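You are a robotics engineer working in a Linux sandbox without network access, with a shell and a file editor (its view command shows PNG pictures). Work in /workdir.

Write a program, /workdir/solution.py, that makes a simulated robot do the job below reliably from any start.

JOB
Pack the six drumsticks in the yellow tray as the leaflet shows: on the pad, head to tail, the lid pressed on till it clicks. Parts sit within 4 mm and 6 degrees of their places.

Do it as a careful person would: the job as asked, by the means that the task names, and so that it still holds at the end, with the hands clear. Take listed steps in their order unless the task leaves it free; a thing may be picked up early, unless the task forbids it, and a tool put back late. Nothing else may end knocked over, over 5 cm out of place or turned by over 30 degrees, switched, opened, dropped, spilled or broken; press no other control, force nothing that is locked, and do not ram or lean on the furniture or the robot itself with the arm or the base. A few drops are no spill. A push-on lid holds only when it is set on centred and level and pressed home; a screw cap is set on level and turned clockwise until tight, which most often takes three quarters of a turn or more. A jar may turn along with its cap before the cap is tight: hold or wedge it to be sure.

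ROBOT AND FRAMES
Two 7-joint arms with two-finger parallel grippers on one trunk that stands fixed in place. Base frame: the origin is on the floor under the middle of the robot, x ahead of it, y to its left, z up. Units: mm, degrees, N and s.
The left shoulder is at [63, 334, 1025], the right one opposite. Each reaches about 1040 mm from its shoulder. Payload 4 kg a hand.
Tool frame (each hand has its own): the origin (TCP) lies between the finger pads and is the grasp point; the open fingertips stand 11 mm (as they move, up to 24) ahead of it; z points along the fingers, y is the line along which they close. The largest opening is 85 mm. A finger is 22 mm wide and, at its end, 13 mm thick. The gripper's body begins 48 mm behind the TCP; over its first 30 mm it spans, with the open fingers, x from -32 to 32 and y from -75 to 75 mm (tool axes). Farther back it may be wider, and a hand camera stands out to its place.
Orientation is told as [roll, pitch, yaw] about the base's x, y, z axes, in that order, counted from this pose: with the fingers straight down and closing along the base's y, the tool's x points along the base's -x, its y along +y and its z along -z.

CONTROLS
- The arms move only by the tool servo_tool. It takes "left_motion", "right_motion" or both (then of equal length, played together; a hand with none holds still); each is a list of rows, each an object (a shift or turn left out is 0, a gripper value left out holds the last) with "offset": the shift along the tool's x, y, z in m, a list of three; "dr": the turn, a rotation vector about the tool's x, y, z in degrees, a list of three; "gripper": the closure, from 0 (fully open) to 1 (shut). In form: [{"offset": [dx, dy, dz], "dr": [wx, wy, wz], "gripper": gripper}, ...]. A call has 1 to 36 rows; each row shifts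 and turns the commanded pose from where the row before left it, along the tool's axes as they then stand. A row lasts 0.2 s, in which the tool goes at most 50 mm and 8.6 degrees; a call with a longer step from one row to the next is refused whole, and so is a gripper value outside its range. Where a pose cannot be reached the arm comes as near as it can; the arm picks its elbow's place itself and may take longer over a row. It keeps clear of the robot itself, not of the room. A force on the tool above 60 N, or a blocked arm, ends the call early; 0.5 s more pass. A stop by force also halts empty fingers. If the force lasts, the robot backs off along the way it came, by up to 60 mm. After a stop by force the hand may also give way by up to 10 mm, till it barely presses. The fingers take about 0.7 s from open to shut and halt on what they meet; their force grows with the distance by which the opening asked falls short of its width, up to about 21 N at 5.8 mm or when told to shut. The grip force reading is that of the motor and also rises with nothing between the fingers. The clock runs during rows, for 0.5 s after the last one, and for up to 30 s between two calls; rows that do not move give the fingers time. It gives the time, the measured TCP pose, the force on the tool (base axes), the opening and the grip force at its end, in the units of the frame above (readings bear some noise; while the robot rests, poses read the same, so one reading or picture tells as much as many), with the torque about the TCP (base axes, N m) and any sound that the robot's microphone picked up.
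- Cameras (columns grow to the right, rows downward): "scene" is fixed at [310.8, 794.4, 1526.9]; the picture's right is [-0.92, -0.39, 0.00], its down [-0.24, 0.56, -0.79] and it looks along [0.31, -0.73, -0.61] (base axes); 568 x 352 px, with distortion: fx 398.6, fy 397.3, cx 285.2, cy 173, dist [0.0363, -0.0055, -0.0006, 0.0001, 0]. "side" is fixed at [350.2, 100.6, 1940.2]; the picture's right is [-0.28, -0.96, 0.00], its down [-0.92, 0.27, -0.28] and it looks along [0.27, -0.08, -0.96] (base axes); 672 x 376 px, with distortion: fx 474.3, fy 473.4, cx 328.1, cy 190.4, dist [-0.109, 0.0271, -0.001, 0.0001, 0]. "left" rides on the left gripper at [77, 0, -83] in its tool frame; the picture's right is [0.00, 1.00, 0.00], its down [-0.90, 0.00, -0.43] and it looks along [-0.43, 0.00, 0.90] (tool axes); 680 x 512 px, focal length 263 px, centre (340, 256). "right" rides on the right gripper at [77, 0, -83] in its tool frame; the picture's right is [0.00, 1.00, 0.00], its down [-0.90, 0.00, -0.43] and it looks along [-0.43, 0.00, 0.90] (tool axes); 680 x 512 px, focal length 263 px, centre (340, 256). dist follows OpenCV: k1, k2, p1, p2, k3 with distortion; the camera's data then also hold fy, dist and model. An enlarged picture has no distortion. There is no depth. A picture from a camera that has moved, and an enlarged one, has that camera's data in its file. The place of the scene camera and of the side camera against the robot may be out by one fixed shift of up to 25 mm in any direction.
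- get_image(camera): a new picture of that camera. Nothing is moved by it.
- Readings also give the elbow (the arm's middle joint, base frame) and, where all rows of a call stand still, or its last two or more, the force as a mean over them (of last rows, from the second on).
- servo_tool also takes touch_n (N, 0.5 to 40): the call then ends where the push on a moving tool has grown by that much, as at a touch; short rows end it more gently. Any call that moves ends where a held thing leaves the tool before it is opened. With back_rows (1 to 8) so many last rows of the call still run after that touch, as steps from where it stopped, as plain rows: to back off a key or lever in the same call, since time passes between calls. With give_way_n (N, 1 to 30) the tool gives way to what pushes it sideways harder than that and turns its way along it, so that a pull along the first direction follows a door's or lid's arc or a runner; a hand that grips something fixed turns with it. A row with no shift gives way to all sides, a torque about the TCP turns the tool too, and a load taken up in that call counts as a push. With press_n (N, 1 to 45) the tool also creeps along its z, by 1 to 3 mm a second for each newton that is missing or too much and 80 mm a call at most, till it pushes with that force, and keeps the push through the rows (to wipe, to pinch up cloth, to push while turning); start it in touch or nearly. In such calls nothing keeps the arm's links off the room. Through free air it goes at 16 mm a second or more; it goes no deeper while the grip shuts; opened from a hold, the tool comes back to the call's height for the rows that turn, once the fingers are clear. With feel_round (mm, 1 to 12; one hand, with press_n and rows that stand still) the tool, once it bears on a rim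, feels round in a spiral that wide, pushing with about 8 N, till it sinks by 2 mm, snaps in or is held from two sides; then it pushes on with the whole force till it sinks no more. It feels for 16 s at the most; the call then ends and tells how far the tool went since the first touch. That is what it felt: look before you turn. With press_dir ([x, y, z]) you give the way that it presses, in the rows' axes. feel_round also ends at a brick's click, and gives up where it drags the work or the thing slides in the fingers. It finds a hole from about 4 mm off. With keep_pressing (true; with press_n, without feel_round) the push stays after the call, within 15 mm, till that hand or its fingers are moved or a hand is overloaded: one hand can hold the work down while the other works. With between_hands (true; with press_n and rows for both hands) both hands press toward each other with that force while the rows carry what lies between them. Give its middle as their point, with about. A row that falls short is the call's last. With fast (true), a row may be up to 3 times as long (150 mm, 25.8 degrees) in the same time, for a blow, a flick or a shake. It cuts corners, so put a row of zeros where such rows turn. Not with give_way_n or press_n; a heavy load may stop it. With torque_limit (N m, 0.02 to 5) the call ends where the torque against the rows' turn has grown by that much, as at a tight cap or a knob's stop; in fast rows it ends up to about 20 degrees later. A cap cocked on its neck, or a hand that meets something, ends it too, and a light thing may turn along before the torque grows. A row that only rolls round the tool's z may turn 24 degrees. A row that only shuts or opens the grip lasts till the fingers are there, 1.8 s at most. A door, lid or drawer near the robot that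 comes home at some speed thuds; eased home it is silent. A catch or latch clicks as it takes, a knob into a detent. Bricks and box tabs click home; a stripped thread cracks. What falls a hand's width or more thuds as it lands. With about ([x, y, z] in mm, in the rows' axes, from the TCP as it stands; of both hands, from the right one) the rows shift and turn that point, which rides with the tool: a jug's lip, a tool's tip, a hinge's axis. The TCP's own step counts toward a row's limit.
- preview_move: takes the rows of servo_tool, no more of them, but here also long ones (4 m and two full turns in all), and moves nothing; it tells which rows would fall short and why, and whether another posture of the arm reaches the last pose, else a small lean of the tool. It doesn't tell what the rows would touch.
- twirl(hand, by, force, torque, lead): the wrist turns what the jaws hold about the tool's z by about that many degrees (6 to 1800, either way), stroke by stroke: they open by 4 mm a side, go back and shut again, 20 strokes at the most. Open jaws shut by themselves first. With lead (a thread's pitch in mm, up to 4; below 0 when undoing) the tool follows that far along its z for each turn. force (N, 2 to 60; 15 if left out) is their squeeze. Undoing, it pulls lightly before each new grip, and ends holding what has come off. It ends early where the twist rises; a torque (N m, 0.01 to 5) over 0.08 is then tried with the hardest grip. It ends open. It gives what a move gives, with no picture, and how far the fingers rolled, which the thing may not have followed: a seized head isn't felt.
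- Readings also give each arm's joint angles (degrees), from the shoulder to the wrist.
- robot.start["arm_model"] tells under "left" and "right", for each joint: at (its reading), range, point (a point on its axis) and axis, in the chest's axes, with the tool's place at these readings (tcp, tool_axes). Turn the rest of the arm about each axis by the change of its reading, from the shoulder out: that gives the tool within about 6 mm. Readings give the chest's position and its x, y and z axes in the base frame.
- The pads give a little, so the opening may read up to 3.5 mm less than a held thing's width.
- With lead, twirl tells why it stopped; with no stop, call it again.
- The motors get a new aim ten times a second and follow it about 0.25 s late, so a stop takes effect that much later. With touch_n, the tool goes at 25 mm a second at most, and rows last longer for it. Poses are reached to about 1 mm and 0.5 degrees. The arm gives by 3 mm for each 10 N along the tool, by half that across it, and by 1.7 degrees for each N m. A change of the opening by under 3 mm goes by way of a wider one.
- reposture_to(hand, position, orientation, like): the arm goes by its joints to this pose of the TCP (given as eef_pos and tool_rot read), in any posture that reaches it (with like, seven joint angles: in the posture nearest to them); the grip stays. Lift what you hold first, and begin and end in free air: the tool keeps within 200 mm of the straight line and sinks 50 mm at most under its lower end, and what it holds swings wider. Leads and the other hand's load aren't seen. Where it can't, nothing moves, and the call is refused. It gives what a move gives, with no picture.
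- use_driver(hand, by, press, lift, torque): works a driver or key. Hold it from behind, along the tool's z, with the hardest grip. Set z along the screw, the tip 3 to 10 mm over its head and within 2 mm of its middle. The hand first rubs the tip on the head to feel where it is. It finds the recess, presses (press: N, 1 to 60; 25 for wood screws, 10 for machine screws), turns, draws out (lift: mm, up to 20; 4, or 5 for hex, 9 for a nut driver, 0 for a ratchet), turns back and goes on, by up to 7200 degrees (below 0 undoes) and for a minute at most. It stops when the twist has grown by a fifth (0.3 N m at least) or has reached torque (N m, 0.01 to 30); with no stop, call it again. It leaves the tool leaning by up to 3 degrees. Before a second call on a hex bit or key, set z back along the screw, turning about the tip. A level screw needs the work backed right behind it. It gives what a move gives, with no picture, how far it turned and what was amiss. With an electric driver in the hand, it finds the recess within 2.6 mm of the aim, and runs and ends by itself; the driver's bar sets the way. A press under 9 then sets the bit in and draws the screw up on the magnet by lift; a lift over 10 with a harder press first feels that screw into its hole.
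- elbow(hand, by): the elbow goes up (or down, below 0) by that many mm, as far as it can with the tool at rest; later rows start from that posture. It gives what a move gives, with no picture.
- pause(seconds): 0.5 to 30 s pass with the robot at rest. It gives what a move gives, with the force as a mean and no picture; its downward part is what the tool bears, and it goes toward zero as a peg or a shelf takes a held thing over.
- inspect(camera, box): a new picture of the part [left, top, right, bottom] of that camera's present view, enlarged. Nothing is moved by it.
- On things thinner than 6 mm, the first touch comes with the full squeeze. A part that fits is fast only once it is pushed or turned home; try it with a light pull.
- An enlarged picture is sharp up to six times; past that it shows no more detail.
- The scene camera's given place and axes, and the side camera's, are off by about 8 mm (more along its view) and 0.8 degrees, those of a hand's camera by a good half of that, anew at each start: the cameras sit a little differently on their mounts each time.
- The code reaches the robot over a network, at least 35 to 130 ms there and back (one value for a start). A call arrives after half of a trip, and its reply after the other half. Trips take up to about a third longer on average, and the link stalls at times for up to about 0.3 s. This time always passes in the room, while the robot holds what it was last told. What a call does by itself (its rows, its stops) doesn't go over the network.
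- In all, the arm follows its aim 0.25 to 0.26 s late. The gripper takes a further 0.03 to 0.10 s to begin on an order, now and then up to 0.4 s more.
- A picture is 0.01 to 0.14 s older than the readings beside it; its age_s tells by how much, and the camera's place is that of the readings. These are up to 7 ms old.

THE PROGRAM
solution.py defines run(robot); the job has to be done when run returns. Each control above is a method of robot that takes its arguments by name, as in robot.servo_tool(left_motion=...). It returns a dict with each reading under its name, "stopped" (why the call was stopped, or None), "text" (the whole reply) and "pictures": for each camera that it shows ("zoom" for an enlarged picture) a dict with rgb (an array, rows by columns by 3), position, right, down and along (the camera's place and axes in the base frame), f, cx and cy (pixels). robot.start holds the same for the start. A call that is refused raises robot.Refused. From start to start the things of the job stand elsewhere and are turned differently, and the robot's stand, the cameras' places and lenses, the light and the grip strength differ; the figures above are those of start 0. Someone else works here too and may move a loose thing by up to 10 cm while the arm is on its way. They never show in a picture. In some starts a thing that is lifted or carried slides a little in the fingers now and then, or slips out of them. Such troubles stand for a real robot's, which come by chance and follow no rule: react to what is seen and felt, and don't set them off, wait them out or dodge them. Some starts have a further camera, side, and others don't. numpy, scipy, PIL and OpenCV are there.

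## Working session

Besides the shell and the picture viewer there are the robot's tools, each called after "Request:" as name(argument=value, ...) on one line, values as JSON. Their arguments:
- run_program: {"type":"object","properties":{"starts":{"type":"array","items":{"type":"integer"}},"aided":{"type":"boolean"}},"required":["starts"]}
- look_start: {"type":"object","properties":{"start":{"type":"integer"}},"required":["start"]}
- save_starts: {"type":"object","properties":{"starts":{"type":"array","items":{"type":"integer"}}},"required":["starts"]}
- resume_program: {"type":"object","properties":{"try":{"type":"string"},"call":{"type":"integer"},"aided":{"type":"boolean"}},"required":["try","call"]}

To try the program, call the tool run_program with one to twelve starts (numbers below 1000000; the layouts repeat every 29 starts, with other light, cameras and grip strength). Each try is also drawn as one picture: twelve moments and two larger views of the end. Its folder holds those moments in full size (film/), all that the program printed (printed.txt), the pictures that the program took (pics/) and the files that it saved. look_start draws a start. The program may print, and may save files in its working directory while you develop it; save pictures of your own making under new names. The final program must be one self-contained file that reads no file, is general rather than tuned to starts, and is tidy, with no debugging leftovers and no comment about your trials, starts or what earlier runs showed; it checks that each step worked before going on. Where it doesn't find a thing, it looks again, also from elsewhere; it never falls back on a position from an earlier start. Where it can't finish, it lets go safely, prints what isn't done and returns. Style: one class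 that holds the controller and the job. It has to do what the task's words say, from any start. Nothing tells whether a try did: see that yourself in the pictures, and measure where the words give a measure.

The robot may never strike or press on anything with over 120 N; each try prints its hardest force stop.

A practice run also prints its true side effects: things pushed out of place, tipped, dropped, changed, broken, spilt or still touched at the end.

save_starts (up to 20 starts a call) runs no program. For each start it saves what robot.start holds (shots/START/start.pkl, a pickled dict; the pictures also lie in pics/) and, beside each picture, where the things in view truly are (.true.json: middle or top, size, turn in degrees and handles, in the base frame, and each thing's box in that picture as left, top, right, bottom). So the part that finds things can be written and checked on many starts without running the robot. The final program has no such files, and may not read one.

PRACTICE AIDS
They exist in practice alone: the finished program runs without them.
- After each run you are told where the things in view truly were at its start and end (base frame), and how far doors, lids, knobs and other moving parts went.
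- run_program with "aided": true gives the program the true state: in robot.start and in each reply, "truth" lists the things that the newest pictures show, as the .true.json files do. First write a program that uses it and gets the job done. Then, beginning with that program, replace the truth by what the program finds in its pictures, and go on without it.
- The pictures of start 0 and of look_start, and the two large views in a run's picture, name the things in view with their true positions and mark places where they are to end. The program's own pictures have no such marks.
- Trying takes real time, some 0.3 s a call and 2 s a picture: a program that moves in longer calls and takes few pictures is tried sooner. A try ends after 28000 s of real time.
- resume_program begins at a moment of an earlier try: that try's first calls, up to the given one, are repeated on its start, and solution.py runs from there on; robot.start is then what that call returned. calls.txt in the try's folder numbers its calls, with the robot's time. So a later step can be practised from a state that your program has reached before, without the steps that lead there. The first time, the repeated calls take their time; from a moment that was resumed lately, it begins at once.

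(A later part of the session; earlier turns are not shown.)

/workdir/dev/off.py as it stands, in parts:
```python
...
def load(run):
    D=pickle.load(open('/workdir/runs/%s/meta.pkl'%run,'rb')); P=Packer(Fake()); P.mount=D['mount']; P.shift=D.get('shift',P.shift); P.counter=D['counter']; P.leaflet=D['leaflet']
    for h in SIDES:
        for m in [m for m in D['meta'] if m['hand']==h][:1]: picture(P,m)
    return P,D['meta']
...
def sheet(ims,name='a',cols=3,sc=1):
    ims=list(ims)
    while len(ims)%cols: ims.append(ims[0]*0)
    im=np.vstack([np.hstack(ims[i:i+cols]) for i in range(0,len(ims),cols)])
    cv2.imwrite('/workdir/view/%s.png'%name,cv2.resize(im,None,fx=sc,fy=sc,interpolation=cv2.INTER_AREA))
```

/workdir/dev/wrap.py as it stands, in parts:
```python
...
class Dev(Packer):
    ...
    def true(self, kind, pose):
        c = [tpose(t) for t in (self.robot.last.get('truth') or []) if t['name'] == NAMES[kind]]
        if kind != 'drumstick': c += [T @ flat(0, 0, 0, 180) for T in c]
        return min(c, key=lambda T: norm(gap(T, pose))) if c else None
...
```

View /workdir/runs/012_start0/film.png

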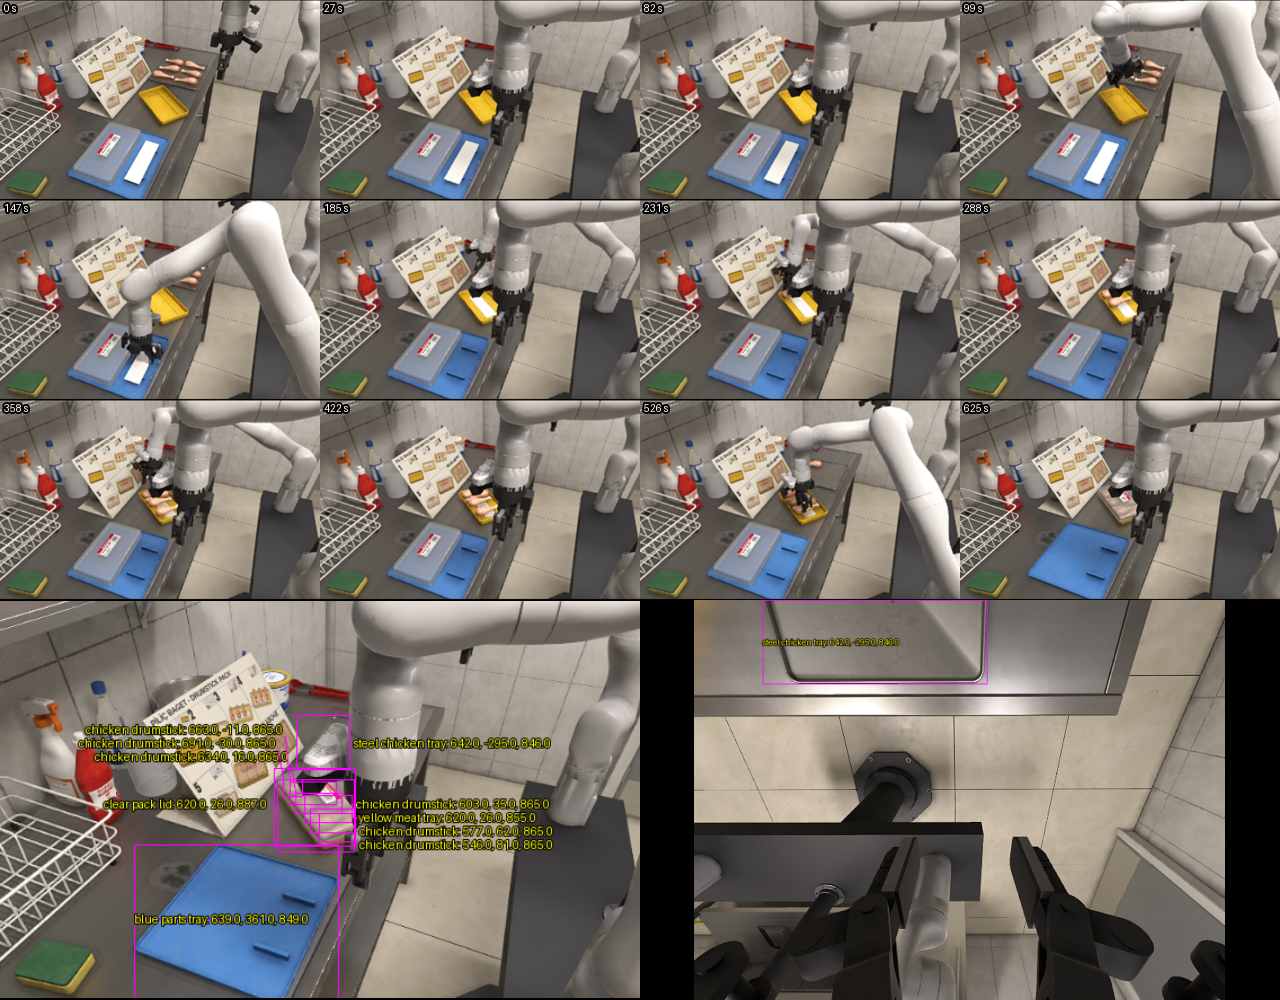

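```bash
cd /workdir && grep -v -e track_tray -e check_load runs/012_start2/log.txt | cut -c1-200
```

```text
   26 leaflet foot x 837.7 slope 0.522 dy -0.008
   69 calib right True [-0.93, 2.4, 5.34, -0.36, 0.49, 0.29] [716.9  96.4 839.3] 85.1
   91 calib left True [-4.85, -4.1, -5.27, -0.34, 0.49, 0.33] [718.1  97.2 840.6] 84.9
   91 leaflet foot x 832.2 slope 0.569 dy 0.003
   91 stock {'pad': 1, 'drumstick': 6, 'lid': 1}
   91 == step 0 pad left at [608. 376. 858.] flip 0 lean [0. 5.] cost 14
  117     #18 refind pad sup 0.99 view 1.00 moved [ 0.6  0.3  0.1  0.1 -0.   0. ] true-err [ 1.3 -0.7 -0.1  0.1 -0.   0. ]
  121     #19 refind pad sup 0.99 view 1.00 moved [-0.  -0.5 -0.1  0.1 -0.   0. ] true-err [ 1.3 -1.2 -0.3  0.1 -0.   0. ]
  125   pick True w 56.0 31.0
  135   let go [-0.2 -0.2 10.3] J [12.3, 65.3, -20.9, 31.7, 14.1, 83.0, 72.6]
  141   review [0] (0.99 [-0.2  0.3 -0.5  0.  -0.2])
  141   truly [ 0.  0.  0. -0.]
  145 == step 1 drumstick right at [ 760. -158.  847.] flip 0 lean [ 0. 20.] cost 25
  150     #24 refind drumstick sup 0.93 view 1.00 moved [-0.1 -0.  -0.8  0.   0.3  0.4] true-err [-0.1 -1.2  1.7  0.   0.3 -0.2]
  157     #25 refind drumstick sup 0.89 view 0.86 moved [-0.2  0.  -0.5  0.  -0.1  0.1] true-err [-0.3 -1.2  1.3  0.  -0.1 -0.1]
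  161   STOP stopped in row 5 (right hand): the held thing left the tool; the commanded  [ 0.3  1.  -1.4] [0.1, 0.2, 0.2]
  161   pick False w 0.3 24.6
  164   review [0] (1.00 [-0.1  0.2 -0.1  0.  -0.3])
  164   truly [ 0.  0.  0. -0.]
  164 SURVEY
  184 stock {'pad': 0, 'drumstick': 6, 'lid': 1}
  210   review [0] (1.00 [-0.3  0.3 -0.4  0.1 -0.2])
  210   truly [ 0.  0.  0. -0.]
  210 == step 1 drumstick right at [ 627. -331.  846.] flip 0 lean [ 0. 15.] cost 27
  215     #34 refind drumstick sup 0.92 view 1.00 moved [-0.8  0.1 -0.8  0.   0.1  0.1] true-err [-0.2 -1.1  1.1  0.   0.1 -0.4]
  220     #35 refind drumstick sup 0.84 view 0.98 moved [-0.  -0.2 -0.6  0.   0.2  0.2] true-err [-0.2 -1.3  0.5  0.   0.2 -0.2]
  224   pick True w 45.8 31.3
  237   let go [-92.   -2.5  16.3] J [24.6, 63.8, -21.2, 32.0, 29.9, 74.0, -42.6]
  241   review [0, 1] (0.87 [ 0.1  0.8  0.3 -0.   0.6])
  241   truly [ 0.  0.  0. -0.] [ 0.  -0.3  0.   1. ]
  241 == step 2 drumstick right at [ 624. -244.  845.] flip 0 lean [ 0. 25.] cost 35
  250     #41 refind drumstick sup 0.93 view 1.00 moved [-0.1 -0.4 -0.1  0.   0.1  0.2] true-err [-0.1  0.9  1.4  0.   0.1 -0.2]
  253   STOP stopped in row 5 (right hand): the force on the tool changed by as much as  [-0.8  0.1 18.3] [-0.3, 0.3, 1.5]
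  253     #42 refind drumstick sup 0.85 view 0.62 moved [ 14.6 -26.1   0.7   0.6   1.4   0.7] true-err [-0.4  1.3  2.1  0.7  1.4 -0.5]
  255   pick False w 62.0 0.1
  262   review [0, 1] (0.86 [-0.   0.5  0.2 -0.   0.6])
  262   truly [ 0.  0.  0. -0.] [ 0.  -0.3  0.   1. ]
  262 == step 2 drumstick right at [ 633. -273.  846.] flip 0 lean [-10.  20.] cost 57
  270     #44 refind drumstick sup 0.94 view 1.00 moved [ 0.3  0.1 -0.2  0.   0.1  0.2] true-err [-0.1  1.4  1.9  0.   0.1 -0.3]
  278     #45 refind drumstick sup 0.86 view 0.84 moved [ 0.3 -0.3 -0.4  0.  -0.1 -0.1] true-err [ 0.2  1.   1.5  0.  -0.1 -0.5]
  282   pick True w 44.3 32.2
  304   STOP stopped in row 1 (right hand): the force on the tool changed by as much as  [-0. -0.  1.] [1.0, 1.3, 0.9]
  304   let go [-18.7  -2.2   8.9] J [26.8, 62.8, -16.9, 37.5, 21.7, 59.4, -44.1]
  308   review [0, 1, 2] (0.89 [0.2 0.2 0.2 0.  0.4]) (0.90 [ 0.2 -0.   0.1 -0.  -0.1])
  308   truly [ 0.  0.  0. -0.] [ 0.  -0.3  0.   1. ] [ 0.4 -0.4  0.   0. ]
  308 == step 3 drumstick right at [ 763. -158.  846.] flip 0 lean [-15.  25.] cost 75
  312     #51 refind drumstick sup 0.89 view 1.00 moved [-0.3  0.  -0.7  0.   0.1  0.1] true-err [-0.1 -0.5  1.4  0.   0.1 -0.3]
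  320     #52 refind drumstick sup 0.83 view 0.79 moved [-0.1 -0.2 -0.6  0.  -0.1 -0.2] true-err [-0.1 -0.7  0.9  0.  -0.1 -0.5]
  324   STOP stopped in row 6 (right hand): the held thing left the tool; the commanded  [-0.8  0.2 -0.1] [0.0, -0.2, -0.1]
  324   pick False w 0.0 26.4
  326   review [0, 1, 2] (0.89 [ 0.4  0.5  0.5 -0.1  0.5]) (0.89 [ 0.4  0.3  0.4 -0.1 -0.1])
  326   truly [ 0.  0.  0. -0.] [ 0.  -0.3  0.   1. ] [ 0.4 -0.4  0.   0. ]
  326 SURVEY
  348 stock {'pad': 0, 'drumstick': 4, 'lid': 1}
  375   review [0, 1, 2] (0.89 [ 0.3  0.5  0.3 -0.   0.6]) (0.89 [ 0.3  0.3  0.1 -0.   0.1])
  375   truly [ 0.  0.  0. -0.] [ 0.  -0.3  0.   1. ] [ 0.4 -0.4  0.   0. ]
  375 == step 3 drumstick right at [ 765. -153.  848.] flip 0 lean [-10.  30.] cost 70
  379     #61 refind drumstick sup 0.87 view 1.00 moved [ 1.1 -1.4 -7.1  0.4 -2.3  1.2] true-err [ 0.9  1.4  6.7  0.4 -2.3  1.9]
  385     #62 refind drumstick sup 0.78 view 0.70 moved [-0.4 -0.8 -0.5  0.8 -7.1  0.5] true-err [ 0.5  0.5  6.1  1.  -7.1  2.4]
  388   pick False w 62.2 0.1
  391   review [0, 1, 2] (0.90 [-0.1  0.9  0.4 -0.   0.8]) (0.92 [0.1 0.5 0.1 0.  0.4])
  391   truly [ 0.  0.  0. -0.] [ 0.  -0.3  0.   1. ] [ 0.4 -0.4  0.   0. ]
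  391 == step 3 drumstick right at [ 765. -151.  840.] flip 0 lean [-5. 35.] cost 62
  395     #64 refind drumstick sup 0.88 view 1.00 moved [ 1.   1.  -1.4  1.7 -5.1 -0.4] true-err [ 1.4  1.6  4.8  1.8 -5.1  1.9]
  400     #65 refind drumstick sup 0.78 view 0.70 moved [-1.7 -0.3  0.8  0.  -0.2 -0.3] true-err [-0.3  1.2  5.6  0.  -0.2  1.5]
  404   pick True w 42.3 31.5
  414   let go [55.3 -1.7  8.4] J [40.5, 68.9, -7.2, 28.4, 31.7, 59.6, -56.1]
  421   review [0, 1, 2] (0.90 [-0.2  0.5  0.3 -0.   0.6]) (0.93 [-0.1  0.2 -0.2 -0.   0.3]) (0.76 [-0.7  2.3 -2.   1.6 -2.8]) (0.89 [0.2 0.6 0.2 0.  0.6]) (0.89 [ 0.2  0.2 -0.1 -0.   0.2]) (0.79 [ 0.
  421   truly [ 0.  0.  0. -0.] [ 0.  -0.3  0.   1. ] [ 0.4 -0.4  0.   0. ] [  0.8  -0.4 -10.   -3. ]
  426 == step 3 drumstick left at [724. 147. 848.] flip 0 lean [ 0. 10.] cost 15
  431     #71 refind drumstick sup 0.83 view 1.00 moved [ 1.1 -2.9 -0.2  0.1 -0.1  1.1] true-err [ 0.1  1.2 11.1  0.1 -0.1  2.2]
  431   pick False w 62.0 0.1
  434   review [0, 1, 2, 3] (0.88 [ 0.1  0.7  0.4 -0.   0.6]) (0.93 [ 0.2  0.3  0.1 -0.   0.4]) (0.75 [ 0.6  1.5 -0.2 -0.1 -1. ])
  434   truly [ 0.  0.  0. -0.] [ 0.  -0.3  0.   1. ] [ 0.4 -0.4  0.   0. ] [  0.8  -0.4 -10.   -3. ]
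  438 == step 4 drumstick right at [ 758. -245.  847.] flip 180 lean [  0. -15.] cost 23
  442     #73 refind drumstick sup 0.89 view 1.00 moved [ 0.9 -0.6 -1.8  0.  -0.1  0.8] true-err [ 0.7  1.5  1.5  0.  -0.1 -0.1]
  447     #74 refind drumstick sup 0.92 view 1.00 moved [-0.1  0.  -0.9  0.  -0.1  0. ] true-err [ 0.6  1.5  0.5  0.  -0.1 -0.1]
  452   pick True w 45.6 31.4
  462   let go [-55.4   2.   13.7] J [30.5, 57.7, -13.8, 44.7, 23.4, 68.1, -47.7]
  467   review [0, 1, 2, 3, 4] (0.89 [0.2 0.4 0.7 0.  0.4]) (0.91 [0.2 0.5 0.2 0.1 0.4]) (0.70 [ 0.1  1.4 -0.2 -0.1 -0.9]) (0.91 [-0.8 -0.6  0.2 -0.   0.1])
  467   truly [ 0.  0.  0. -0.] [ 0.  -0.3  0.   1. ] [ 0.4 -0.4  0.   0. ] [  0.8  -0.4 -10.   -3. ] [-1.2 -0.6  0.  -0. ]
  467   rehearsal failed right 26
  467 == step 5 drumstick right at [ 756. -419.  845.] flip 180 lean [  0. -25.] cost 30
  472     #79 refind drumstick sup 0.93 view 1.00 moved [ 1.7 -2.7 -4.3  0.1  0.4  2.3] true-err [ 0.   1.8  0.2  0.1  0.4 -0.3]
  479     #80 refind drumstick sup 0.92 view 1.00 moved [ 0.6 -0.2 -0.1  0.  -0.1 -0.2] true-err [ 0.7  1.5  0.2  0.  -0.1 -0.5]
  482   STOP stopped in row 6 (right hand): the held thing left the tool; the commanded  [ 1.3 -0.2  0.1] [-0.2, 0.1, 0.5]
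  482   pick False w 0.0 25.9
  486   review [0, 1, 2, 3, 4] (0.87 [0.1 0.2 0.6 0.  0.4]) (0.92 [ 0.   0.4 -0.1  0.   0.4]) (0.74 [-0.   1.5 -0.4 -0.1 -1. ]) (0.89 [-0.7 -0.5  0.   0.   0.2])
  486   truly [ 0.  0.  0. -0.] [ 0.  -0.3  0.   1. ] [ 0.4 -0.4  0.   0. ] [  0.8  -0.4 -10.   -3. ] [-1.2 -0.6  0.  -0. ]
  486 SURVEY
  506 stock {'pad': 0, 'drumstick': 2, 'lid': 1}
  532   review [0, 1, 2, 4] (0.87 [ 0.4  0.2  0.5 -0.   0.4]) (0.89 [0.4 0.4 0.4 0.  0.2]) (0.79 [ 0.7  2.1 -0.5 -4.7  1.6]) (0.91 [-1.1 -0.2  0.   0.   0.1]) (0.87 [ 0.6  0.2  0.8 -0.   0.4]) (0.88 [
  532   truly [ 0.  0.  0. -0.] [ 0.  -0.3  0.   1. ] [ 0.4 -0.4  0.   0. ] [  0.8  -0.4 -10.   -3. ] [-1.2 -0.6  0.  -0. ]
  537 == step 3 drumstick left at [724. 148. 848.] flip 0 lean [ 0. 10.] cost 17
  542     #90 refind drumstick sup 0.82 view 1.00 moved [ 0.9 -1.5  0.   0.  -0.2 -0.2] true-err [ 0.7  1.3 10.6  0.  -0.2  2.4]
  542   pick False w 62.0 0.1
  544   review [0, 1, 2, 3, 4] (0.83 [ 0.2  0.3  0.3 -0.   0.4]) (0.92 [0.2 0.2 0.1 0.  0.3]) (0.76 [ 0.3  1.5 -0.4 -0.1 -1.1]) (0.89 [-0.8 -0.   0.  -0.   0.1])
  544   truly [ 0.  0.  0. -0.] [ 0.  -0.3  0.   1. ] [ 0.4 -0.4  0.   0. ] [  0.8  -0.4 -10.   -3. ] [-1.2 -0.6  0.  -0. ]
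  548   rehearsal failed right 31
  548 == step 5 drumstick right at [ 756. -420.  843.] flip 0 lean [  0. -20.] cost 34
  556     #92 refind drumstick sup 0.90 view 1.00 moved [ 0.2 -2.  -0.9  0.1  0.5  1.4] true-err [-0.3  1.   2.2  0.1  0.5  0.4]
  560     #93 refind drumstick sup 0.78 view 1.00 moved [ 0.2 -0.5 -0.9  0.   0.1 -0.1] true-err [-0.1  0.6  1.2  0.   0.1  0.4]
  564   pick True w 45.5 31.5
  585   let go [19.2  2.5 14.7] J [35.0, 66.1, -29.2, 31.0, 43.8, 74.7, 122.7]
  595   review [0, 1, 2, 3, 4, 5] (0.89 [ 0.2  0.4  0.6 -0.   0.3]) (0.87 [0.3 0.3 0.5 0.1 0.3]) (0.69 [ 0.6  1.2  0.2 -0.1 -0.4]) (0.92 [-0.8 -0.4  0.4 -0.   0.1]) (0.86 [-0.5  1.   0.4  0.   0.2])
  595   truly [ 0.  0.  0. -0.] [ 0.  -0.3  0.   1. ] [ 0.4 -0.4  0.   0. ] [  0.8  -0.4 -10.   -3. ] [-1.2 -0.6  0.  -0. ] [-0.7  0.5  0.  -0. ]
  600 == step 6 drumstick left at [ 626. -155.  846.] flip 180 lean [  0. -15.] cost 27
  606     #99 refind drumstick sup 0.94 view 1.00 moved [ 0.4  0.1 -1.1  0.  -0.1  0.5] true-err [ 0.3  1.7  0.9  0.  -0.1 -0.2]
  612     #100 refind drumstick sup 0.93 view 1.00 moved [ 0.1 -0.3 -0.5  0.  -0.2  0.1] true-err [ 0.4  1.4  0.4  0.  -0.2 -0.2]
  616   pick True w 45.7 31.6
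  632   let go [91.   2.2 17.7] J [-6.8, 46.8, -39.6, 78.6, 44.4, 49.6, -39.6]
  640   review [0, 1, 2, 4, 5, 6] (0.86 [ 0.1  0.1  0.6 -0.1  0.4]) (0.85 [ 0.4  0.1  0.4 -0.   0.2]) (0.83 [ 1.2  1.9 -2.8 -7.1  0.9]) (0.89 [-1.1 -0.3 -0.1 -0.   0.1]) (0.91 [-0.9  1.  -0.2  0.   0.
  640   truly [ 0.  0.  0. -0.] [ 0.  -0.3  0.   1. ] [ 0.4 -0.4  0.   0. ] [  0.8  -0.4 -10.   -3. ] [-1.2 -0.6  0.  -0. ] [-0.7  0.5  0.  -0. ] [-2.9 -0.6  0.  -0. ]
  640 == step 3 drumstick left at [724. 148. 848.] flip 0 lean [ 0. 10.] cost 11
  645     #107 refind drumstick sup 0.81 view 1.00 moved [ 0.7 -2.4  0.1  0.1 -0.   0.4] true-err [ 0.3  1.  10.6  0.1 -0.   1.7]
  645   pick False w 61.6 0.1
  649   review [0, 1, 2, 3, 4, 5, 6] (0.85 [ 0.2  0.4  0.7 -0.1  0.5]) (0.88 [ 0.4  0.1  0.4 -0.1  0.1]) (0.83 [ 1.6  2.1 -2.9 -6.9 -0.3]) (0.91 [-1.  -0.3  0.2 -0.   0.2]) (0.91 [-1.1  1.1 -0.1 -0.  
  649   truly [ 0.  0.  0. -0.] [ 0.  -0.3  0.   1. ] [ 0.4 -0.4  0.   0. ] [  0.8  -0.4 -10.   -3. ] [-1.2 -0.6  0.  -0. ] [-0.7  0.5  0.  -0. ] [-2.9 -0.6  0.  -0. ]
  649 == step 7 lid left at [744. 376. 845.] flip 0 lean [ 6. -0.] cost 23
  656     #110 refind lid sup 0.95 view 1.00 moved [-0.5 -1.7  0.3  0.1  0.7 -0.5] true-err [-1.3 -0.   0.8  0.1  0.7 -0.2]
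  662     #111 refind lid sup 0.92 view 1.00 moved [ 0.7 -0.4 -0.5 -0.1  0.6  0.1] true-err [-0.6 -0.5  0.3 -0.1  0.6 -0.1]
  666   pick True w 46.8 32.3
  676   STOP stopped in row 9 (left hand): the force on the tool changed by as much as w [-0.2  0.1  4.6] [-1.0, 0.4, 1.2]
  678 HEARD snap
  680   let go [-0.  -0.5 22.2] J [13.5, 59.3, -25.9, 36.3, 24.9, 82.1, -113.8]
Six drumsticks are packed on the pad and the lid has clicked.
```

```bash
cd /workdir && grep -v -e track_tray -e check_load runs/012_start9/log.txt | cut -c1-170 | head -75; echo; grep -v -e track_tray -e check_load -e refind runs/012_start4/log.txt | cut -c1-170
```

```text
   12 reposture right [-4.0, 4.1, 8.5, 88.6, -0.5, 87.1, 12.7]
   34 leaflet foot x 779.4 slope 0.615 dy 0.036
   78 calib right True [-0.35, -5.94, -4.36, 0.37, 0.11, -0.13] [629.6  14.4 838.3] 18.9
  104 calib left True [4.72, 0.78, -9.88, 0.07, -0.17, 0.28] [630.9  15.8 839.8] 18.8
  104 leaflet foot x 781.3 slope 0.591 dy 0.003
  104 stock {'pad': 1, 'drumstick': 6, 'lid': 1}
  104 == step 0 pad left at [557. 326. 858.] flip 0 lean [ 0. -0.] cost 0
  136     #18 refind pad sup 0.99 view 1.00 moved [-0.1 -0.2  0.1  0.1 -0.1  0. ] true-err [ 1.1 -0.2 -0.2  0.1 -0.1  0. ]
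  142     #19 refind pad sup 0.99 view 0.83 moved [ 0.3 -0.2 -0.3  0.  -0.1 -0. ] true-err [ 1.4 -0.4 -0.4  0.  -0.1 -0. ]
  146   pick True w 55.8 33.0
  148   STOP stopped in row 11 (left hand): the held thing left the tool; the commanded  [-21.1  74.3   1. ] [-1.6, -0.9, -1.5]
  148 TRAVEL failed left [631.5  16.2 927.8] [ 27.2 -72.3   0.8   0.2  -0.4  17.2] [14.6, 47.0, -20.2, 59.6, 14.9, 76.1, 111.1] stopped in row 11 (left hand): the held th
  148   PLACE failed
  154   review [] (0.61 [-1.   1.   2.7 -1.5 -0.6]) (0.59 [-0.4  0.5  4.  -0.7 -0.2])
  154   truly [ 8.2 97.6  8.  21. ]
  154 == step 0 pad left at [631.  16. 848.] flip 0 lean [ 0. -0.] cost 0
  160     #22 refind pad sup 0.63 view 1.00 moved [-1.   0.   1.3 -0.1  2.   0.3] true-err [-43.2 -86.7  -3.    0.3   2.  -21.1]
  160     #22 refind pad sup 0.61 view 1.00 moved [-0.7 -0.1  3.8 -0.1  1.   0.2] true-err [-43.  -86.8  -0.5  -0.2   0.3 -21.2]
  160   pick False w 72.2 0.1
  166   review [] (0.60 [0.4 0.2 3.7 0.7 0.4]) (0.57 [-0.1  0.2  4.2  0.1  0.1])
  166   truly [ 8.2 97.6  8.  21. ]
  166 == step 0 pad left at [631.  16. 848.] flip 0 lean [ 0. -0.] cost 0
  172     #25 refind pad sup 0.65 view 1.00 moved [-1.2  0.1  1.3 -0.1  2.   0. ] true-err [-43.4 -86.6  -2.7   0.3   2.  -21.1]
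  172     #25 refind pad sup 0.63 view 1.00 moved [-0.9 -0.   3.9 -0.1  0.3 -0.1] true-err [-43.2 -86.8  -0.2   0.1   0.3 -21.2]
  176     #26 refind pad sup 0.68 view 0.79 moved [ 0.7 -0.1  0.7 -0.   0.2 -0.1] true-err [-42.8 -87.   -2.    0.    0.2 -21.2]
  176     #26 refind pad sup 0.68 view 0.79 moved [ 0.8 -0.1  0.7 -0.  -1.5 -0.1] true-err [-42.7 -87.   -2.1  -0.    0.5 -21.2]
  182   pick False w 71.8 0.0
  187   review [] (0.62 [-0.7  0.1  3.2 -0.2  0.1]) (0.60 [-0.4  0.6  3.  -0.3  0.1])
  187   truly [  5.8 105.9  -4.   20. ]
  187 == step 0 pad left at [633.   7. 847.] flip 0 lean [ 0. -0.] cost 0
  192     #29 refind pad sup 0.65 view 1.00 moved [-0.6  0.1  2.3 -0.2  2.   0.2] true-err [-41.9 -96.    9.1   0.1   2.  -19.9]
  192     #29 refind pad sup 0.64 view 1.00 moved [-0.3  0.   5.  -0.1  0.7  0.1] true-err [-41.7 -96.1  11.7  -0.4   0.5 -20. ]
  196     #30 refind pad sup 0.71 view 0.79 moved [ 0.5  0.   1.   0.   0.1 -0.1] true-err [-41.4 -96.2  10.    0.1   0.1 -20. ]
  202   pick False w 71.6 0.0
  206   review [] (0.61 [-0.6  0.4  3.1 -0.6  0. ]) (0.61 [-0.5  0.4  3.7 -0.7  0. ])
  206   truly [  7.4 119.7  -4.   21. ]
  206 == step 0 pad left at [640.  -9. 847.] flip 0 lean [ 0. -0.] cost 1
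  211     #33 refind pad sup 0.65 view 1.00 moved [-1.  -0.3  1.7 -0.1  1.9  0.1] true-err [ -50.3 -107.4    9.2    0.2    1.9  -21.4]
  211     #33 refind pad sup 0.66 view 1.00 moved [-0.9 -0.3  2.8  0.4  3.3  0.1] true-err [ -50.2 -107.4   10.2    0.3    2.6  -21.4]
  218     #34 refind pad sup 0.69 view 0.79 moved [ 0.6  0.  -0.1  0.   0.2 -0.1] true-err [ -49.7 -107.6   10.1    0.     0.2  -21.5]
  218     #34 refind pad sup 0.68 view 0.79 moved [ 0.7 -0.  -0.2  0.  -2.  -0.1] true-err [ -49.6 -107.7   10.    -0.     0.6  -21.5]
  224   pick False w 71.7 0.1
  230   review [] (0.61 [-0.2  0.3  3.7 -0.5  0.3]) (0.59 [-1.   0.2  2.9 -0.1  0. ])
  230   truly [  7.  130.9  -4.   22. ]
  234 == step 0 pad right at [645. -22. 847.] flip 180 lean [ 0. -0.] cost 4
  238     #37 refind pad sup 0.71 view 1.00 moved [ 2.8 -0.4  2.2 -0.  -1.2  0. ] true-err [ -52.8 -119.3    8.8   -0.3   -1.2  -22. ]
  244     #38 refind pad sup 0.71 view 1.00 moved [ 0.5 -0.1 -0.8 -0.  -1.4 -0. ] true-err [ -52.4 -119.6    8.    -0.3   -1.3  -22.1]
  250   pick False w 71.5 0.2
  256   review [0] (0.60 [ 0.1  0.   3.8 -0.1  0.1]) (0.60 [-0.6 -0.2  2.6 -0.  -0. ])
  256   truly [  6.4 135.3  -4.   22. ]
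  256 == step 1 drumstick right at [ 709. -382.  845.] flip 180 lean [ 0. -0.] cost 4
  261     #41 refind drumstick sup 0.90 view 1.00 moved [ 0.1 -0.5 -1.   0.  -0.2  0.5] true-err [-0.3  1.2 -0.4  0.  -0.2 -0.2]
  265     #42 refind drumstick sup 0.86 view 1.00 moved [-0.   0.2 -0.   0.   0.1 -0. ] true-err [-0.3  1.4 -0.4  0.   0.1 -0.3]
  269   pick True w 45.8 32.2
  282   let go [-91.1  -2.2  19.8] J [-2.5, 52.4, -52.2, 72.4, 35.1, 71.1, 60.3]
  286   review [0, 1] (0.86 [-1.1 -0.   0.5  0.1 -0.3])
  286   truly [  6.4 135.3  -4.   22. ] [-0.6 -0.7  0.  -1. ]
  286 == step 2 drumstick right at [ 708. -295.  845.] flip 180 lean [ 0. -0.] cost 4
  292     #47 refind drumstick sup 0.90 view 1.00 moved [-0.2 -0.7 -1.   0.  -0.2  0.5] true-err [-0.2  1.2 -0.3  0.  -0.2 -0.2]
  296     #48 refind drumstick sup 0.86 view 1.00 moved [ 0.4 -0.  -0.2  0.   0.  -0.1] true-err [ 0.2  1.1 -0.4  0.   0.  -0.3]
  299   pick True w 45.5 32.2
  316   let go [-18.8  -1.6   7.7] J [7.0, 60.9, -49.6, 52.0, 41.0, 81.0, 65.4]
  320   review [0, 1, 2] (0.84 [-1.3 -0.1  0.1  0.1 -0.3]) (0.86 [-0.1  0.5 -0.1  0.   0.2])
  320   truly [  6.4 135.3  -4.   22. ] [-0.6 -0.7  0.  -1. ] [0.9 0.1 0.  0. ]
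  320 == step 3 drumstick right at [ 556. -306.  845.] flip 0 lean [-5. -0.] cost 22
  329     #54 refind drumstick sup 0.91 view 1.00 moved [ 0.3 -0.7 -0.   0.   0.2 -0.1] true-err [ 1.1  1.3  0.9  0.   0.2 -0.1]
  335     #55 refind drumstick sup 0.85 view 1.00 moved [ 0.5 -0.3 -0.3  0.   0.1 -0.1] true-err [ 1.6  1.   0.5  0.   0.1 -0.2]
  339   pick True w 44.6 32.0
  352   STOP stopped in row 1 (right hand): the force on the tool changed by as much as  [0.4 0.2 2. ] [-0.3, 0.0, 0.2]
  352   let go [55.4 -2.2  9.7] J [20.8, 62.1, -12.0, 34.4, 10.7, 79.0, -98.3]
  357   review [0, 1, 2, 3] (0.85 [-0.7 -0.6  0.4  0.  -0.3]) (0.85 [ 0.5 -0.1  0.3 -0.1 -0.3]) (0.91 [ 1.4 -0.3  0.2 -0.2 -0.7])
  357   truly [  6.4 135.3  -4.   22. ] [-0.6 -0.7  0.  -1. ] [0.9 0.1 0.  0. ] [1.5 1.1 0.  0. ]
  357 == step 4 drumstick right at [ 671. -462.  843.] flip 180 lean [ 0. -0.] cost 4
  362     #61 refind drumstick sup 0.80 view 1.00 moved [ 1.3 -2.  -1.2  0.1 -0.2  0.9] true-err [ 0.1  4.4 11.8  0.1 -0.2  1.7]
  362   pick False w 62.2 0.1

   26 leaflet foot x 789.3 slope 0.555 dy 0.009
   70 calib right True [-1.2, 0.47, 2.15, 0.02, -0.5, -0.22] [572.7 -16.5 838.4] 88.7
   96 calib left True [0.59, 0.07, -3.1, 0.11, 0.32, 0.08] [574.6 -16.2 840. ] 88.7
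   96 leaflet foot x 783.8 slope 0.583 dy 0.004
   96 stock {'pad': 1, 'drumstick': 6, 'lid': 1}
   96 == step 0 pad left at [554. 313. 858.] flip 0 lean [ 0. -0.] cost 0
  134   pick True w 56.1 30.9
  148   let go [ 0.4 -0.3  9.7] J [21.8, 54.1, -28.9, 59.7, 24.3, 71.3, 43.0]
  154   review [0] (0.99 [-0.6 -0.5 -0.2 -0.   0.3])
  154   truly [-1. -1.  0.  0.]
  158 == step 1 drumstick right at [ 579. -381.  846.] flip 0 lean [ 0. -0.] cost 4
  172   pick True w 45.2 30.2
  190   let go [-91.9  -2.   19. ] J [3.3, 52.8, -42.2, 63.8, 31.8, 76.1, -42.8]
  195   review [0, 1] (0.88 [ 0.8 -0.1  0.5 -0.2  0.6])
  195   truly [-1. -1.  0.  0.] [ 1.4 -0.5  0.   0. ]
  195 == step 2 drumstick right at [ 711. -208.  846.] flip 0 lean [ 0. 15.] cost 15
  208   pick True w 45.5 30.8
  218   STOP stopped in row 4 (right hand): the force on the tool changed by as much as  [ 0.2 -0.3  1.3] [-0.8, -0.3, 1.0]
  218   let go [-17.9  -2.4   9. ] J [13.9, 47.0, -35.5, 76.8, 42.2, 57.0, -61.1]
  223   review [0, 1, 2] (0.89 [ 0.9 -0.1  0.5 -0.1  0.6]) (0.90 [ 1.3  0.3  0.2 -0.  -0.1])
  223   truly [-1. -1.  0.  0.] [ 1.4 -0.5  0.   0. ] [1.7 0.7 0.  0. ]
  223 == step 3 drumstick right at [ 710. -383.  846.] flip 180 lean [ 0. -0.] cost 4
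  238   pick True w 45.3 29.7
  254   let go [54.8 -1.3  7.3] J [18.9, 69.7, -65.0, 37.5, 56.1, 93.9, 125.9]
  258   review [0, 1, 2, 3] (0.91 [ 0.5 -0.1  0.2  0.   0.7]) (0.92 [ 0.9  0.2  0.   0.1 -0.1]) (0.90 [ 0.5 -0.4  0.   0.  -0.2])
  258   truly [-1. -1.  0.  0.] [ 1.4 -0.5  0.   0. ] [1.7 0.7 0.  0. ] [ 1.  -0.1  0.   0. ]
  258 == step 4 drumstick right at [ 709. -296.  846.] flip 180 lean [ 0. -0.] cost 4
  274   pick True w 45.5 30.6
  284   STOP stopped in row 4 (right hand): the force on the tool changed by as much as  [-0.2  1.6  1.3] [0.3, -1.1, 0.2]
  284   let go [-53.6   2.6  14.2] J [7.0, 46.2, -41.5, 78.3, 32.0, 66.6, -53.9]
  288   review [0, 1, 2, 3, 4] (0.81 [ 0.9 -0.7  0.5 -0.1  0.5]) (0.86 [ 1.2 -0.5  0.3 -0.1 -0.6]) (0.86 [ 1.  -0.2  0.4 -0.2 -0.3]) (0.87 [-1.   1.8 -0.2 -0.1 -0.1])
  288   truly [-1. -1.  0.  0.] [ 1.4 -0.5  0.   0. ] [ 0.7 -0.3  0.  -1. ] [ 1.  -0.1  0.   0. ] [-1.1  1.8  0.  -0. ]
  288 == step 5 drumstick right at [ 577. -206.  846.] flip 180 lean [ 0. -0.] cost 4
  293   pick False w 62.4 0.1
  297   review [0, 1, 2, 3, 4] (0.81 [ 0.7 -0.4  0.6 -0.1  0.5]) (0.86 [ 1.  -0.4  0.3 -0.  -0.6]) (0.88 [ 1.  -0.2  0.3 -0.  -0.1]) (0.83 [-0.4  1.7  0.  -0.1 -0.3])
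  297   truly [-1. -1.  0.  0.] [ 1.4 -0.5  0.   0. ] [ 0.7 -0.3  0.  -1. ] [ 1.  -0.1  0.   0. ] [-1.1  1.8  0.  -0. ]
  297 == step 5 drumstick right at [ 575. -293.  846.] flip 180 lean [ 0. -0.] cost 4
  311   pick True w 45.1 30.2
  320   STOP stopped in row 4 (right hand): the force on the tool changed by as much as  [-0.   0.4  1.9] [0.2, 0.5, 0.7]
  320   let go [18.5  2.1 14.3] J [16.9, 51.0, -39.1, 66.8, 31.1, 72.5, -55.5]
  325   review [0, 1, 2, 3, 4, 5] (0.86 [ 1.1 -0.4  0.6 -0.1  0.4]) (0.86 [ 1.   0.1  0.5 -0.1 -0. ]) (0.85 [ 0.9  0.1  0.6 -0.1 -0.4]) (0.88 [-1.   1.7 -0.2 -0.1 -0.3]) 
  325   truly [-1. -1.  0.  0.] [ 1.4 -0.5  0.   0. ] [0.7 0.7 0.  0. ] [ 1.  -0.1  0.   0. ] [-1.1  1.8  0.  -0. ] [-0.3 -0.3  0.  -0. ]
  325 == step 6 drumstick right at [ 638. -238.  843.] flip 180 lean [ 0. -0.] cost 4
  340   pick True w 45.1 30.6
  352   let go [91.3  2.4 19.4] J [26.3, 56.4, -37.4, 53.0, 31.0, 79.0, -57.0]
  358   review [0, 1, 2, 3, 4, 5, 6] (0.88 [ 0.8 -0.2  0.4  0.   0.4]) (0.86 [ 0.6  0.   0.2 -0.  -0.2]) (0.91 [ 0.7 -0.4  0.2  0.1 -0.3]) (0.81 [-0.4  1.8  0.1 -0.  -0.4
  358   truly [-1. -1.  0.  0.] [ 1.4 -0.5  0.   0. ] [0.7 0.7 0.  0. ] [ 1.  -0.1  0.   0. ] [-1.1  1.8  0.  -0. ] [-0.3 -0.3  0.  -0. ] [-1.6 -0.5  0.  -0. ]
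  362 == step 7 lid left at [690. 318. 844.] flip 0 lean [ 0. -0.] cost 4
  376   pick True w 45.9 30.7
  394   STOP stopped in row 10 (left hand): the force on the tool changed by as much as  [ 1.  -0.1  5.4] [-0.5, -0.7, 0.7]
  396 HEARD snap
  398   let go [-0.7 -1.6 23.8] J [25.7, 49.5, -19.8, 55.6, 15.4, 76.8, 48.8]
Six drumsticks are packed on the pad and the lid has clicked.
```

```bash
cd /workdir && grep -v -e track_tray -e check_load runs/012_start9/log.txt | cut -c1-150 | sed -n '73,110p' | grep -v -e review -e truly; cd dev; python - <<'E'
import pickle
for run,ns in (('012_start2',(24,51,61,64,71)),('012_start9',(61,))):
    D=pickle.load(open('/workdir/runs/%s/meta.pkl'%run,'rb'))
    for n in ns:
        for t in D['meta'][n]['truth']:
            if 'drum' in t['name'] and (n==24 and t['centre'][1]>-170 and t['centre'][0]>700 or t['size'][2]!=36): print(run,n,t)
E
```

```text
  357 == step 4 drumstick right at [ 671. -462.  843.] flip 180 lean [ 0. -0.] cost 4
  362     #61 refind drumstick sup 0.80 view 1.00 moved [ 1.3 -2.  -1.2  0.1 -0.2  0.9] true-err [ 0.1  4.4 11.8  0.1 -0.2  1.7]
  362   pick False w 62.2 0.1
  367 == step 4 drumstick right at [ 672. -464.  842.] flip 180 lean [ 0. -0.] cost 4
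  373     #63 refind drumstick sup 0.75 view 1.00 moved [-0.3 -0.2 -0.9  0.  -0.1  0.3] true-err [-0.2  4.2 10.9  0.  -0.1  2. ]
  378     #64 refind drumstick sup 0.68 view 1.00 moved [ 0.1  0.2 -0.1  0.   0.2 -0. ] true-err [-0.2  4.4 10.9  0.   0.2  1.9]
  378     #64 refind drumstick sup 0.84 view 1.00 moved [ 0.4  5.8  1.  25.7  1.2 -2.2] true-err [-0.1 10.  11.9 25.7  1.5 -0.2]
  381   pick False w 61.8 0.0
  385 == step 4 drumstick right at [ 672. -458.  842.] flip 180 lean [-5. -0.] cost 19
  391     #66 refind drumstick sup 0.80 view 1.00 moved [ 0.  -5.3 -0.8  0.2 -0.1  1.4] true-err [-0.   4.7 11.1  0.2 -0.1  1.5]
  391   pick False w 62.0 0.0
  395 == step 4 drumstick right at [ 672. -463.  841.] flip 180 lean [ 0. -0.] cost 4
  401     #68 refind drumstick sup 0.78 view 1.00 moved [-0.1 -0.4 -0.6  0.  -0.   0.3] true-err [-0.1  4.3 10.5  0.  -0.   1.9]
  406     #69 refind drumstick sup 0.69 view 1.00 moved [-0.3  0.1  0.1  0.   0.3 -0.1] true-err [-0.3  4.4 10.6  0.   0.3  1.7]
  406     #69 refind drumstick sup 0.82 view 1.00 moved [-0.2  5.2  0.8 23.3  1.1 -1.8] true-err [-0.4  9.5 11.4 23.3  1.4  0. ]
  409   pick False w 61.8 0.1
  413 == step 4 drumstick right at [ 672. -459.  841.] flip 180 lean [-5. -0.] cost 19
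  419     #71 refind drumstick sup 0.80 view 1.00 moved [ 0.3 -5.  -0.5  0.1 -0.   1.2] true-err [-0.1  4.5 10.9  0.1 -0.   1.6]
  419   pick False w 61.8 0.0
  422 == step 4 drumstick right at [ 671. -463.  841.] flip 180 lean [ 0. -0.] cost 4
  428     #73 refind drumstick sup 0.78 view 1.00 moved [ 0.2 -0.3 -0.3  0.   0.   0.2] true-err [ 0.1  4.3 10.6  0.   0.   1.8]
  434     #74 refind drumstick sup 0.66 view 1.00 moved [-0.2 -0.1  0.2  0.   0.3  0.3] true-err [-0.1  4.2 10.8  0.   0.3  2. ]
  434     #74 refind drumstick sup 0.83 view 1.00 moved [ 0.1  5.6  1.4 25.5  1.1 -1.9] true-err [ 0.   9.9 12.  25.5  1.5 -0.2]
  437   pick False w 61.9 0.1
  440 == step 4 drumstick right at [ 672. -458.  842.] flip 180 lean [-5. -0.] cost 19
  445     #76 refind drumstick sup 0.80 view 1.00 moved [-0.  -5.7 -0.8  0.2 -0.1  1.4] true-err [ 0.   4.2 11.2  0.2 -0.1  1.5]
012_start2 24 {'name': 'chicken drumstick', 'centre': [760.0, -159.0, 862.0], 'size': [125.0, 46.0, 36.0], 'yaw': -174.0, 'tilt': 0, 'foot_top_z': [844.0, 880.0]}
012_start2 24 {'name': 'drumstick pack leaflet', 'centre': [932.0, 40.0, 973.0], 'size': [420.0, 193.0, 265.0], 'yaw': -90.0, 'tilt': 0, 'foot_top_z': [840.0, 1105.0]}
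012_start2 51 {'name': 'drumstick pack leaflet', 'centre': [932.0, 40.0, 973.0], 'size': [420.0, 193.0, 265.0], 'yaw': -90.0, 'tilt': 0, 'foot_top_z': [840.0, 1105.0]}
012_start2 61 {'name': 'drumstick pack leaflet', 'centre': [932.0, 40.0, 973.0], 'size': [420.0, 193.0, 265.0], 'yaw': -90.0, 'tilt': 0, 'foot_top_z': [840.0, 1105.0]}
012_start2 64 {'name': 'drumstick pack leaflet', 'centre': [932.0, 40.0, 973.0], 'size': [420.0, 193.0, 265.0], 'yaw': -90.0, 'tilt': 0, 'foot_top_z': [840.0, 1105.0]}
012_start2 71 {'name': 'drumstick pack leaflet', 'centre': [932.0, 40.0, 973.0], 'size': [420.0, 193.0, 265.0], 'yaw': -90.0, 'tilt': 0, 'foot_top_z': [840.0, 1105.0]}
```

```bash
cd /workdir/dev && cat > t9.py <<'E'
import sys
exec(open('off.py').read())
ims=[]
for a in sys.argv[1:]:
    run,ns=a.split(':')
    P,meta=load(run)
    for n in map(int,ns.split(',')):
        im=cv2.imdecode(meta[n]['png'],1)[...,::-1].copy(); cv2.putText(im,'%s #%d'%(run,n),(5,20),0,0.6,(0,0,255),2); ims.append(im)
sheet(ims,cols=2 if len(ims)<=4 else 3,sc=1 if len(ims)<=4 else 0.8)
E
python t9.py 012_start2:61,62,71,107 012_start9:20,61
```

```text
(no output)
```

View /workdir/view/a.png

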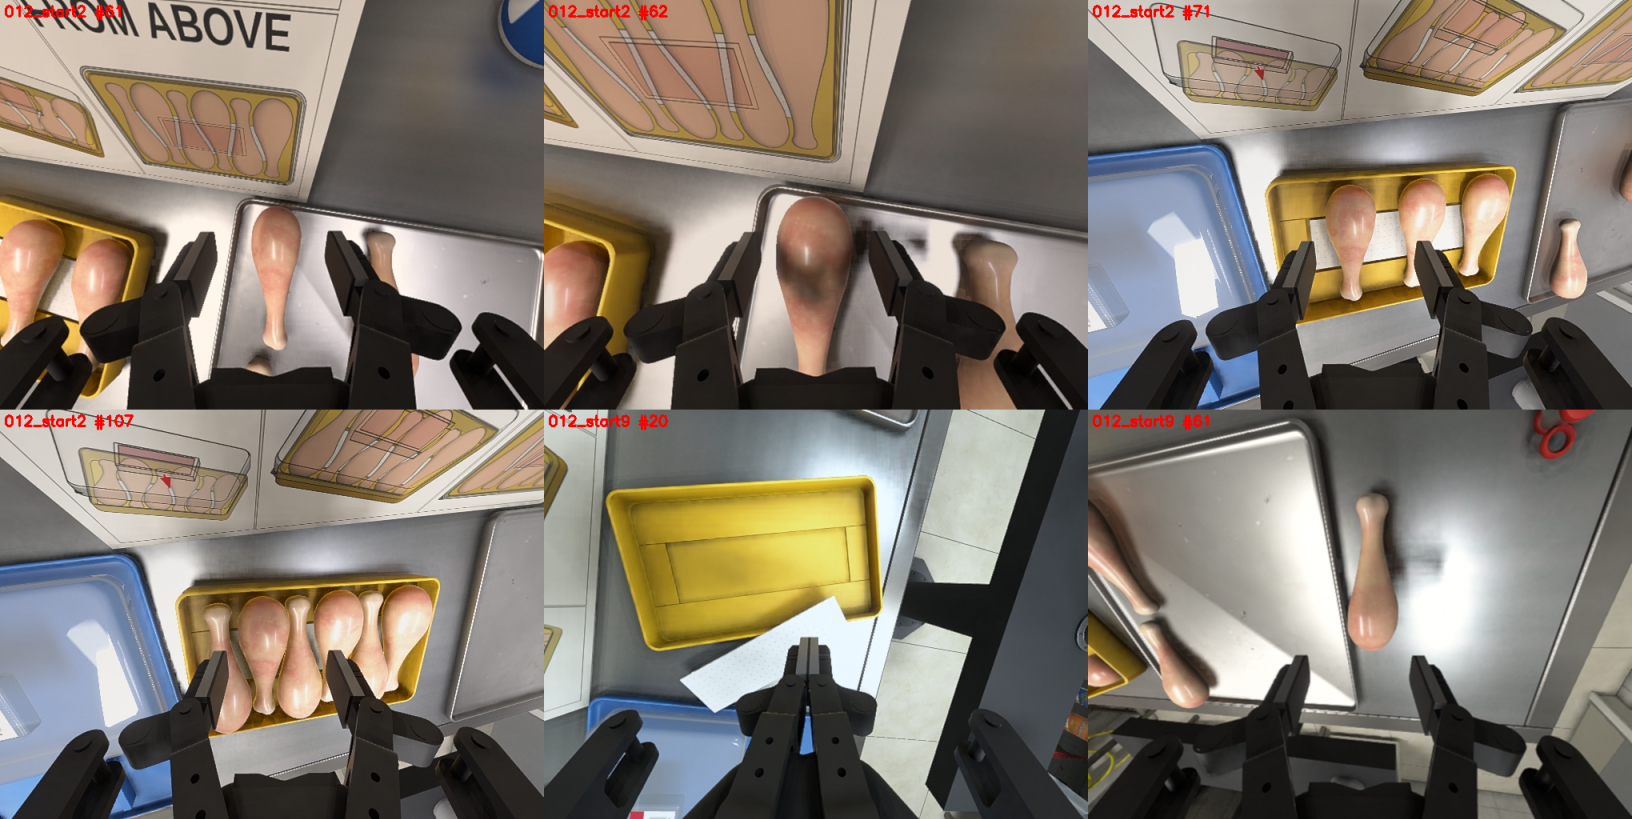

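```bash
cd /workdir/dev; python - <<'E'
import pickle,json,glob
for run,ns in (('012_start2',(30,51,61,64,71,107)),('012_start9',(0,2,20,61,))):
    D=pickle.load(open('/workdir/runs/%s/meta.pkl'%run,'rb'))
    for n in ns:
        for t in D['meta'][n]['truth']:
            if t['tilt']!=0 and ('chicken d' in t['name'] or 'pad' in t['name']): print(run,n,t)
exec(open('truth.py').read())
for i in range(32):
    seen={}
    for f in glob.glob('/workdir/shots/%d/**/*.true.json'%i,recursive=True):
        j=json.load(open(f)); j=j if isinstance(j,list) else j.get('things',j)
        for t in j:
            if t.get('tilt') and any(k in t['name'] for k in ('chicken d','pad','lid','yellow meat')): seen[str(t['centre'])]=(t['name'],t['centre'],t['tilt'],t['size'],t['foot_top_z'])
    if seen: print(i,*seen.values())
E
cat truth.py
```

```text
012_start2 61 {'name': 'chicken drumstick', 'centre': [765.0, -150.0, 862.0], 'size': [125.0, 46.0, 36.0], 'yaw': -174.0, 'tilt': 31, 'foot_top_z': [834.0, 891.0]}
012_start2 64 {'name': 'chicken drumstick', 'centre': [765.0, -150.0, 862.0], 'size': [125.0, 46.0, 36.0], 'yaw': -174.0, 'tilt': 31, 'foot_top_z': [834.0, 891.0]}
012_start2 71 {'name': 'chicken drumstick', 'centre': [724.0, 151.0, 866.0], 'size': [125.0, 46.0, 36.0], 'yaw': 172.0, 'tilt': 31, 'foot_top_z': [837.0, 894.0]}
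012_start2 107 {'name': 'chicken drumstick', 'centre': [724.0, 151.0, 866.0], 'size': [125.0, 46.0, 36.0], 'yaw': 172.0, 'tilt': 31, 'foot_top_z': [837.0, 894.0]}
012_start9 0 {'name': 'chicken drumstick', 'centre': [671.0, -468.0, 858.0], 'size': [125.0, 46.0, 36.0], 'yaw': -7.0, 'tilt': 31, 'foot_top_z': [830.0, 887.0]}
012_start9 2 {'name': 'chicken drumstick', 'centre': [671.0, -468.0, 858.0], 'size': [125.0, 46.0, 36.0], 'yaw': -7.0, 'tilt': 31, 'foot_top_z': [830.0, 887.0]}
012_start9 20 {'name': 'white soaker pad', 'centre': [607.0, 110.0, 866.0], 'size': [180.0, 56.0, 3.0], 'yaw': -140.0, 'tilt': 12, 'foot_top_z': [852.0, 880.0]}
012_start9 20 {'name': 'chicken drumstick', 'centre': [671.0, -468.0, 858.0], 'size': [125.0, 46.0, 36.0], 'yaw': -7.0, 'tilt': 31, 'foot_top_z': [830.0, 887.0]}
012_start9 61 {'name': 'chicken drumstick', 'centre': [671.0, -468.0, 858.0], 'size': [125.0, 46.0, 36.0], 'yaw': -7.0, 'tilt': 31, 'foot_top_z': [830.0, 887.0]}
9 ('chicken drumstick', [671.0, -468.0, 858.0], 31, [125.0, 46.0, 36.0], [830.0, 887.0])
16 ('chicken drumstick', [760.0, -415.0, 858.0], 31, [125.0, 46.0, 36.0], [830.0, 887.0])
import json, glob, numpy as np
def layout(i):
    T={}
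    for f in sorted(glob.glob(f'/workdir/shots/{i%29}/pics/*.true.json')):
        for t in json.load(open(f))['things']: T[(t['name'],tuple(t['centre']))]=t
    g=lambda n:[t for t in T.values() if t['name']==n]
    return dict(tray=g('yellow meat tray')[0],pad=g('white soaker pad')[0],lid=g('clear pack lid')[0],legs=g('chicken drumstick'))
```

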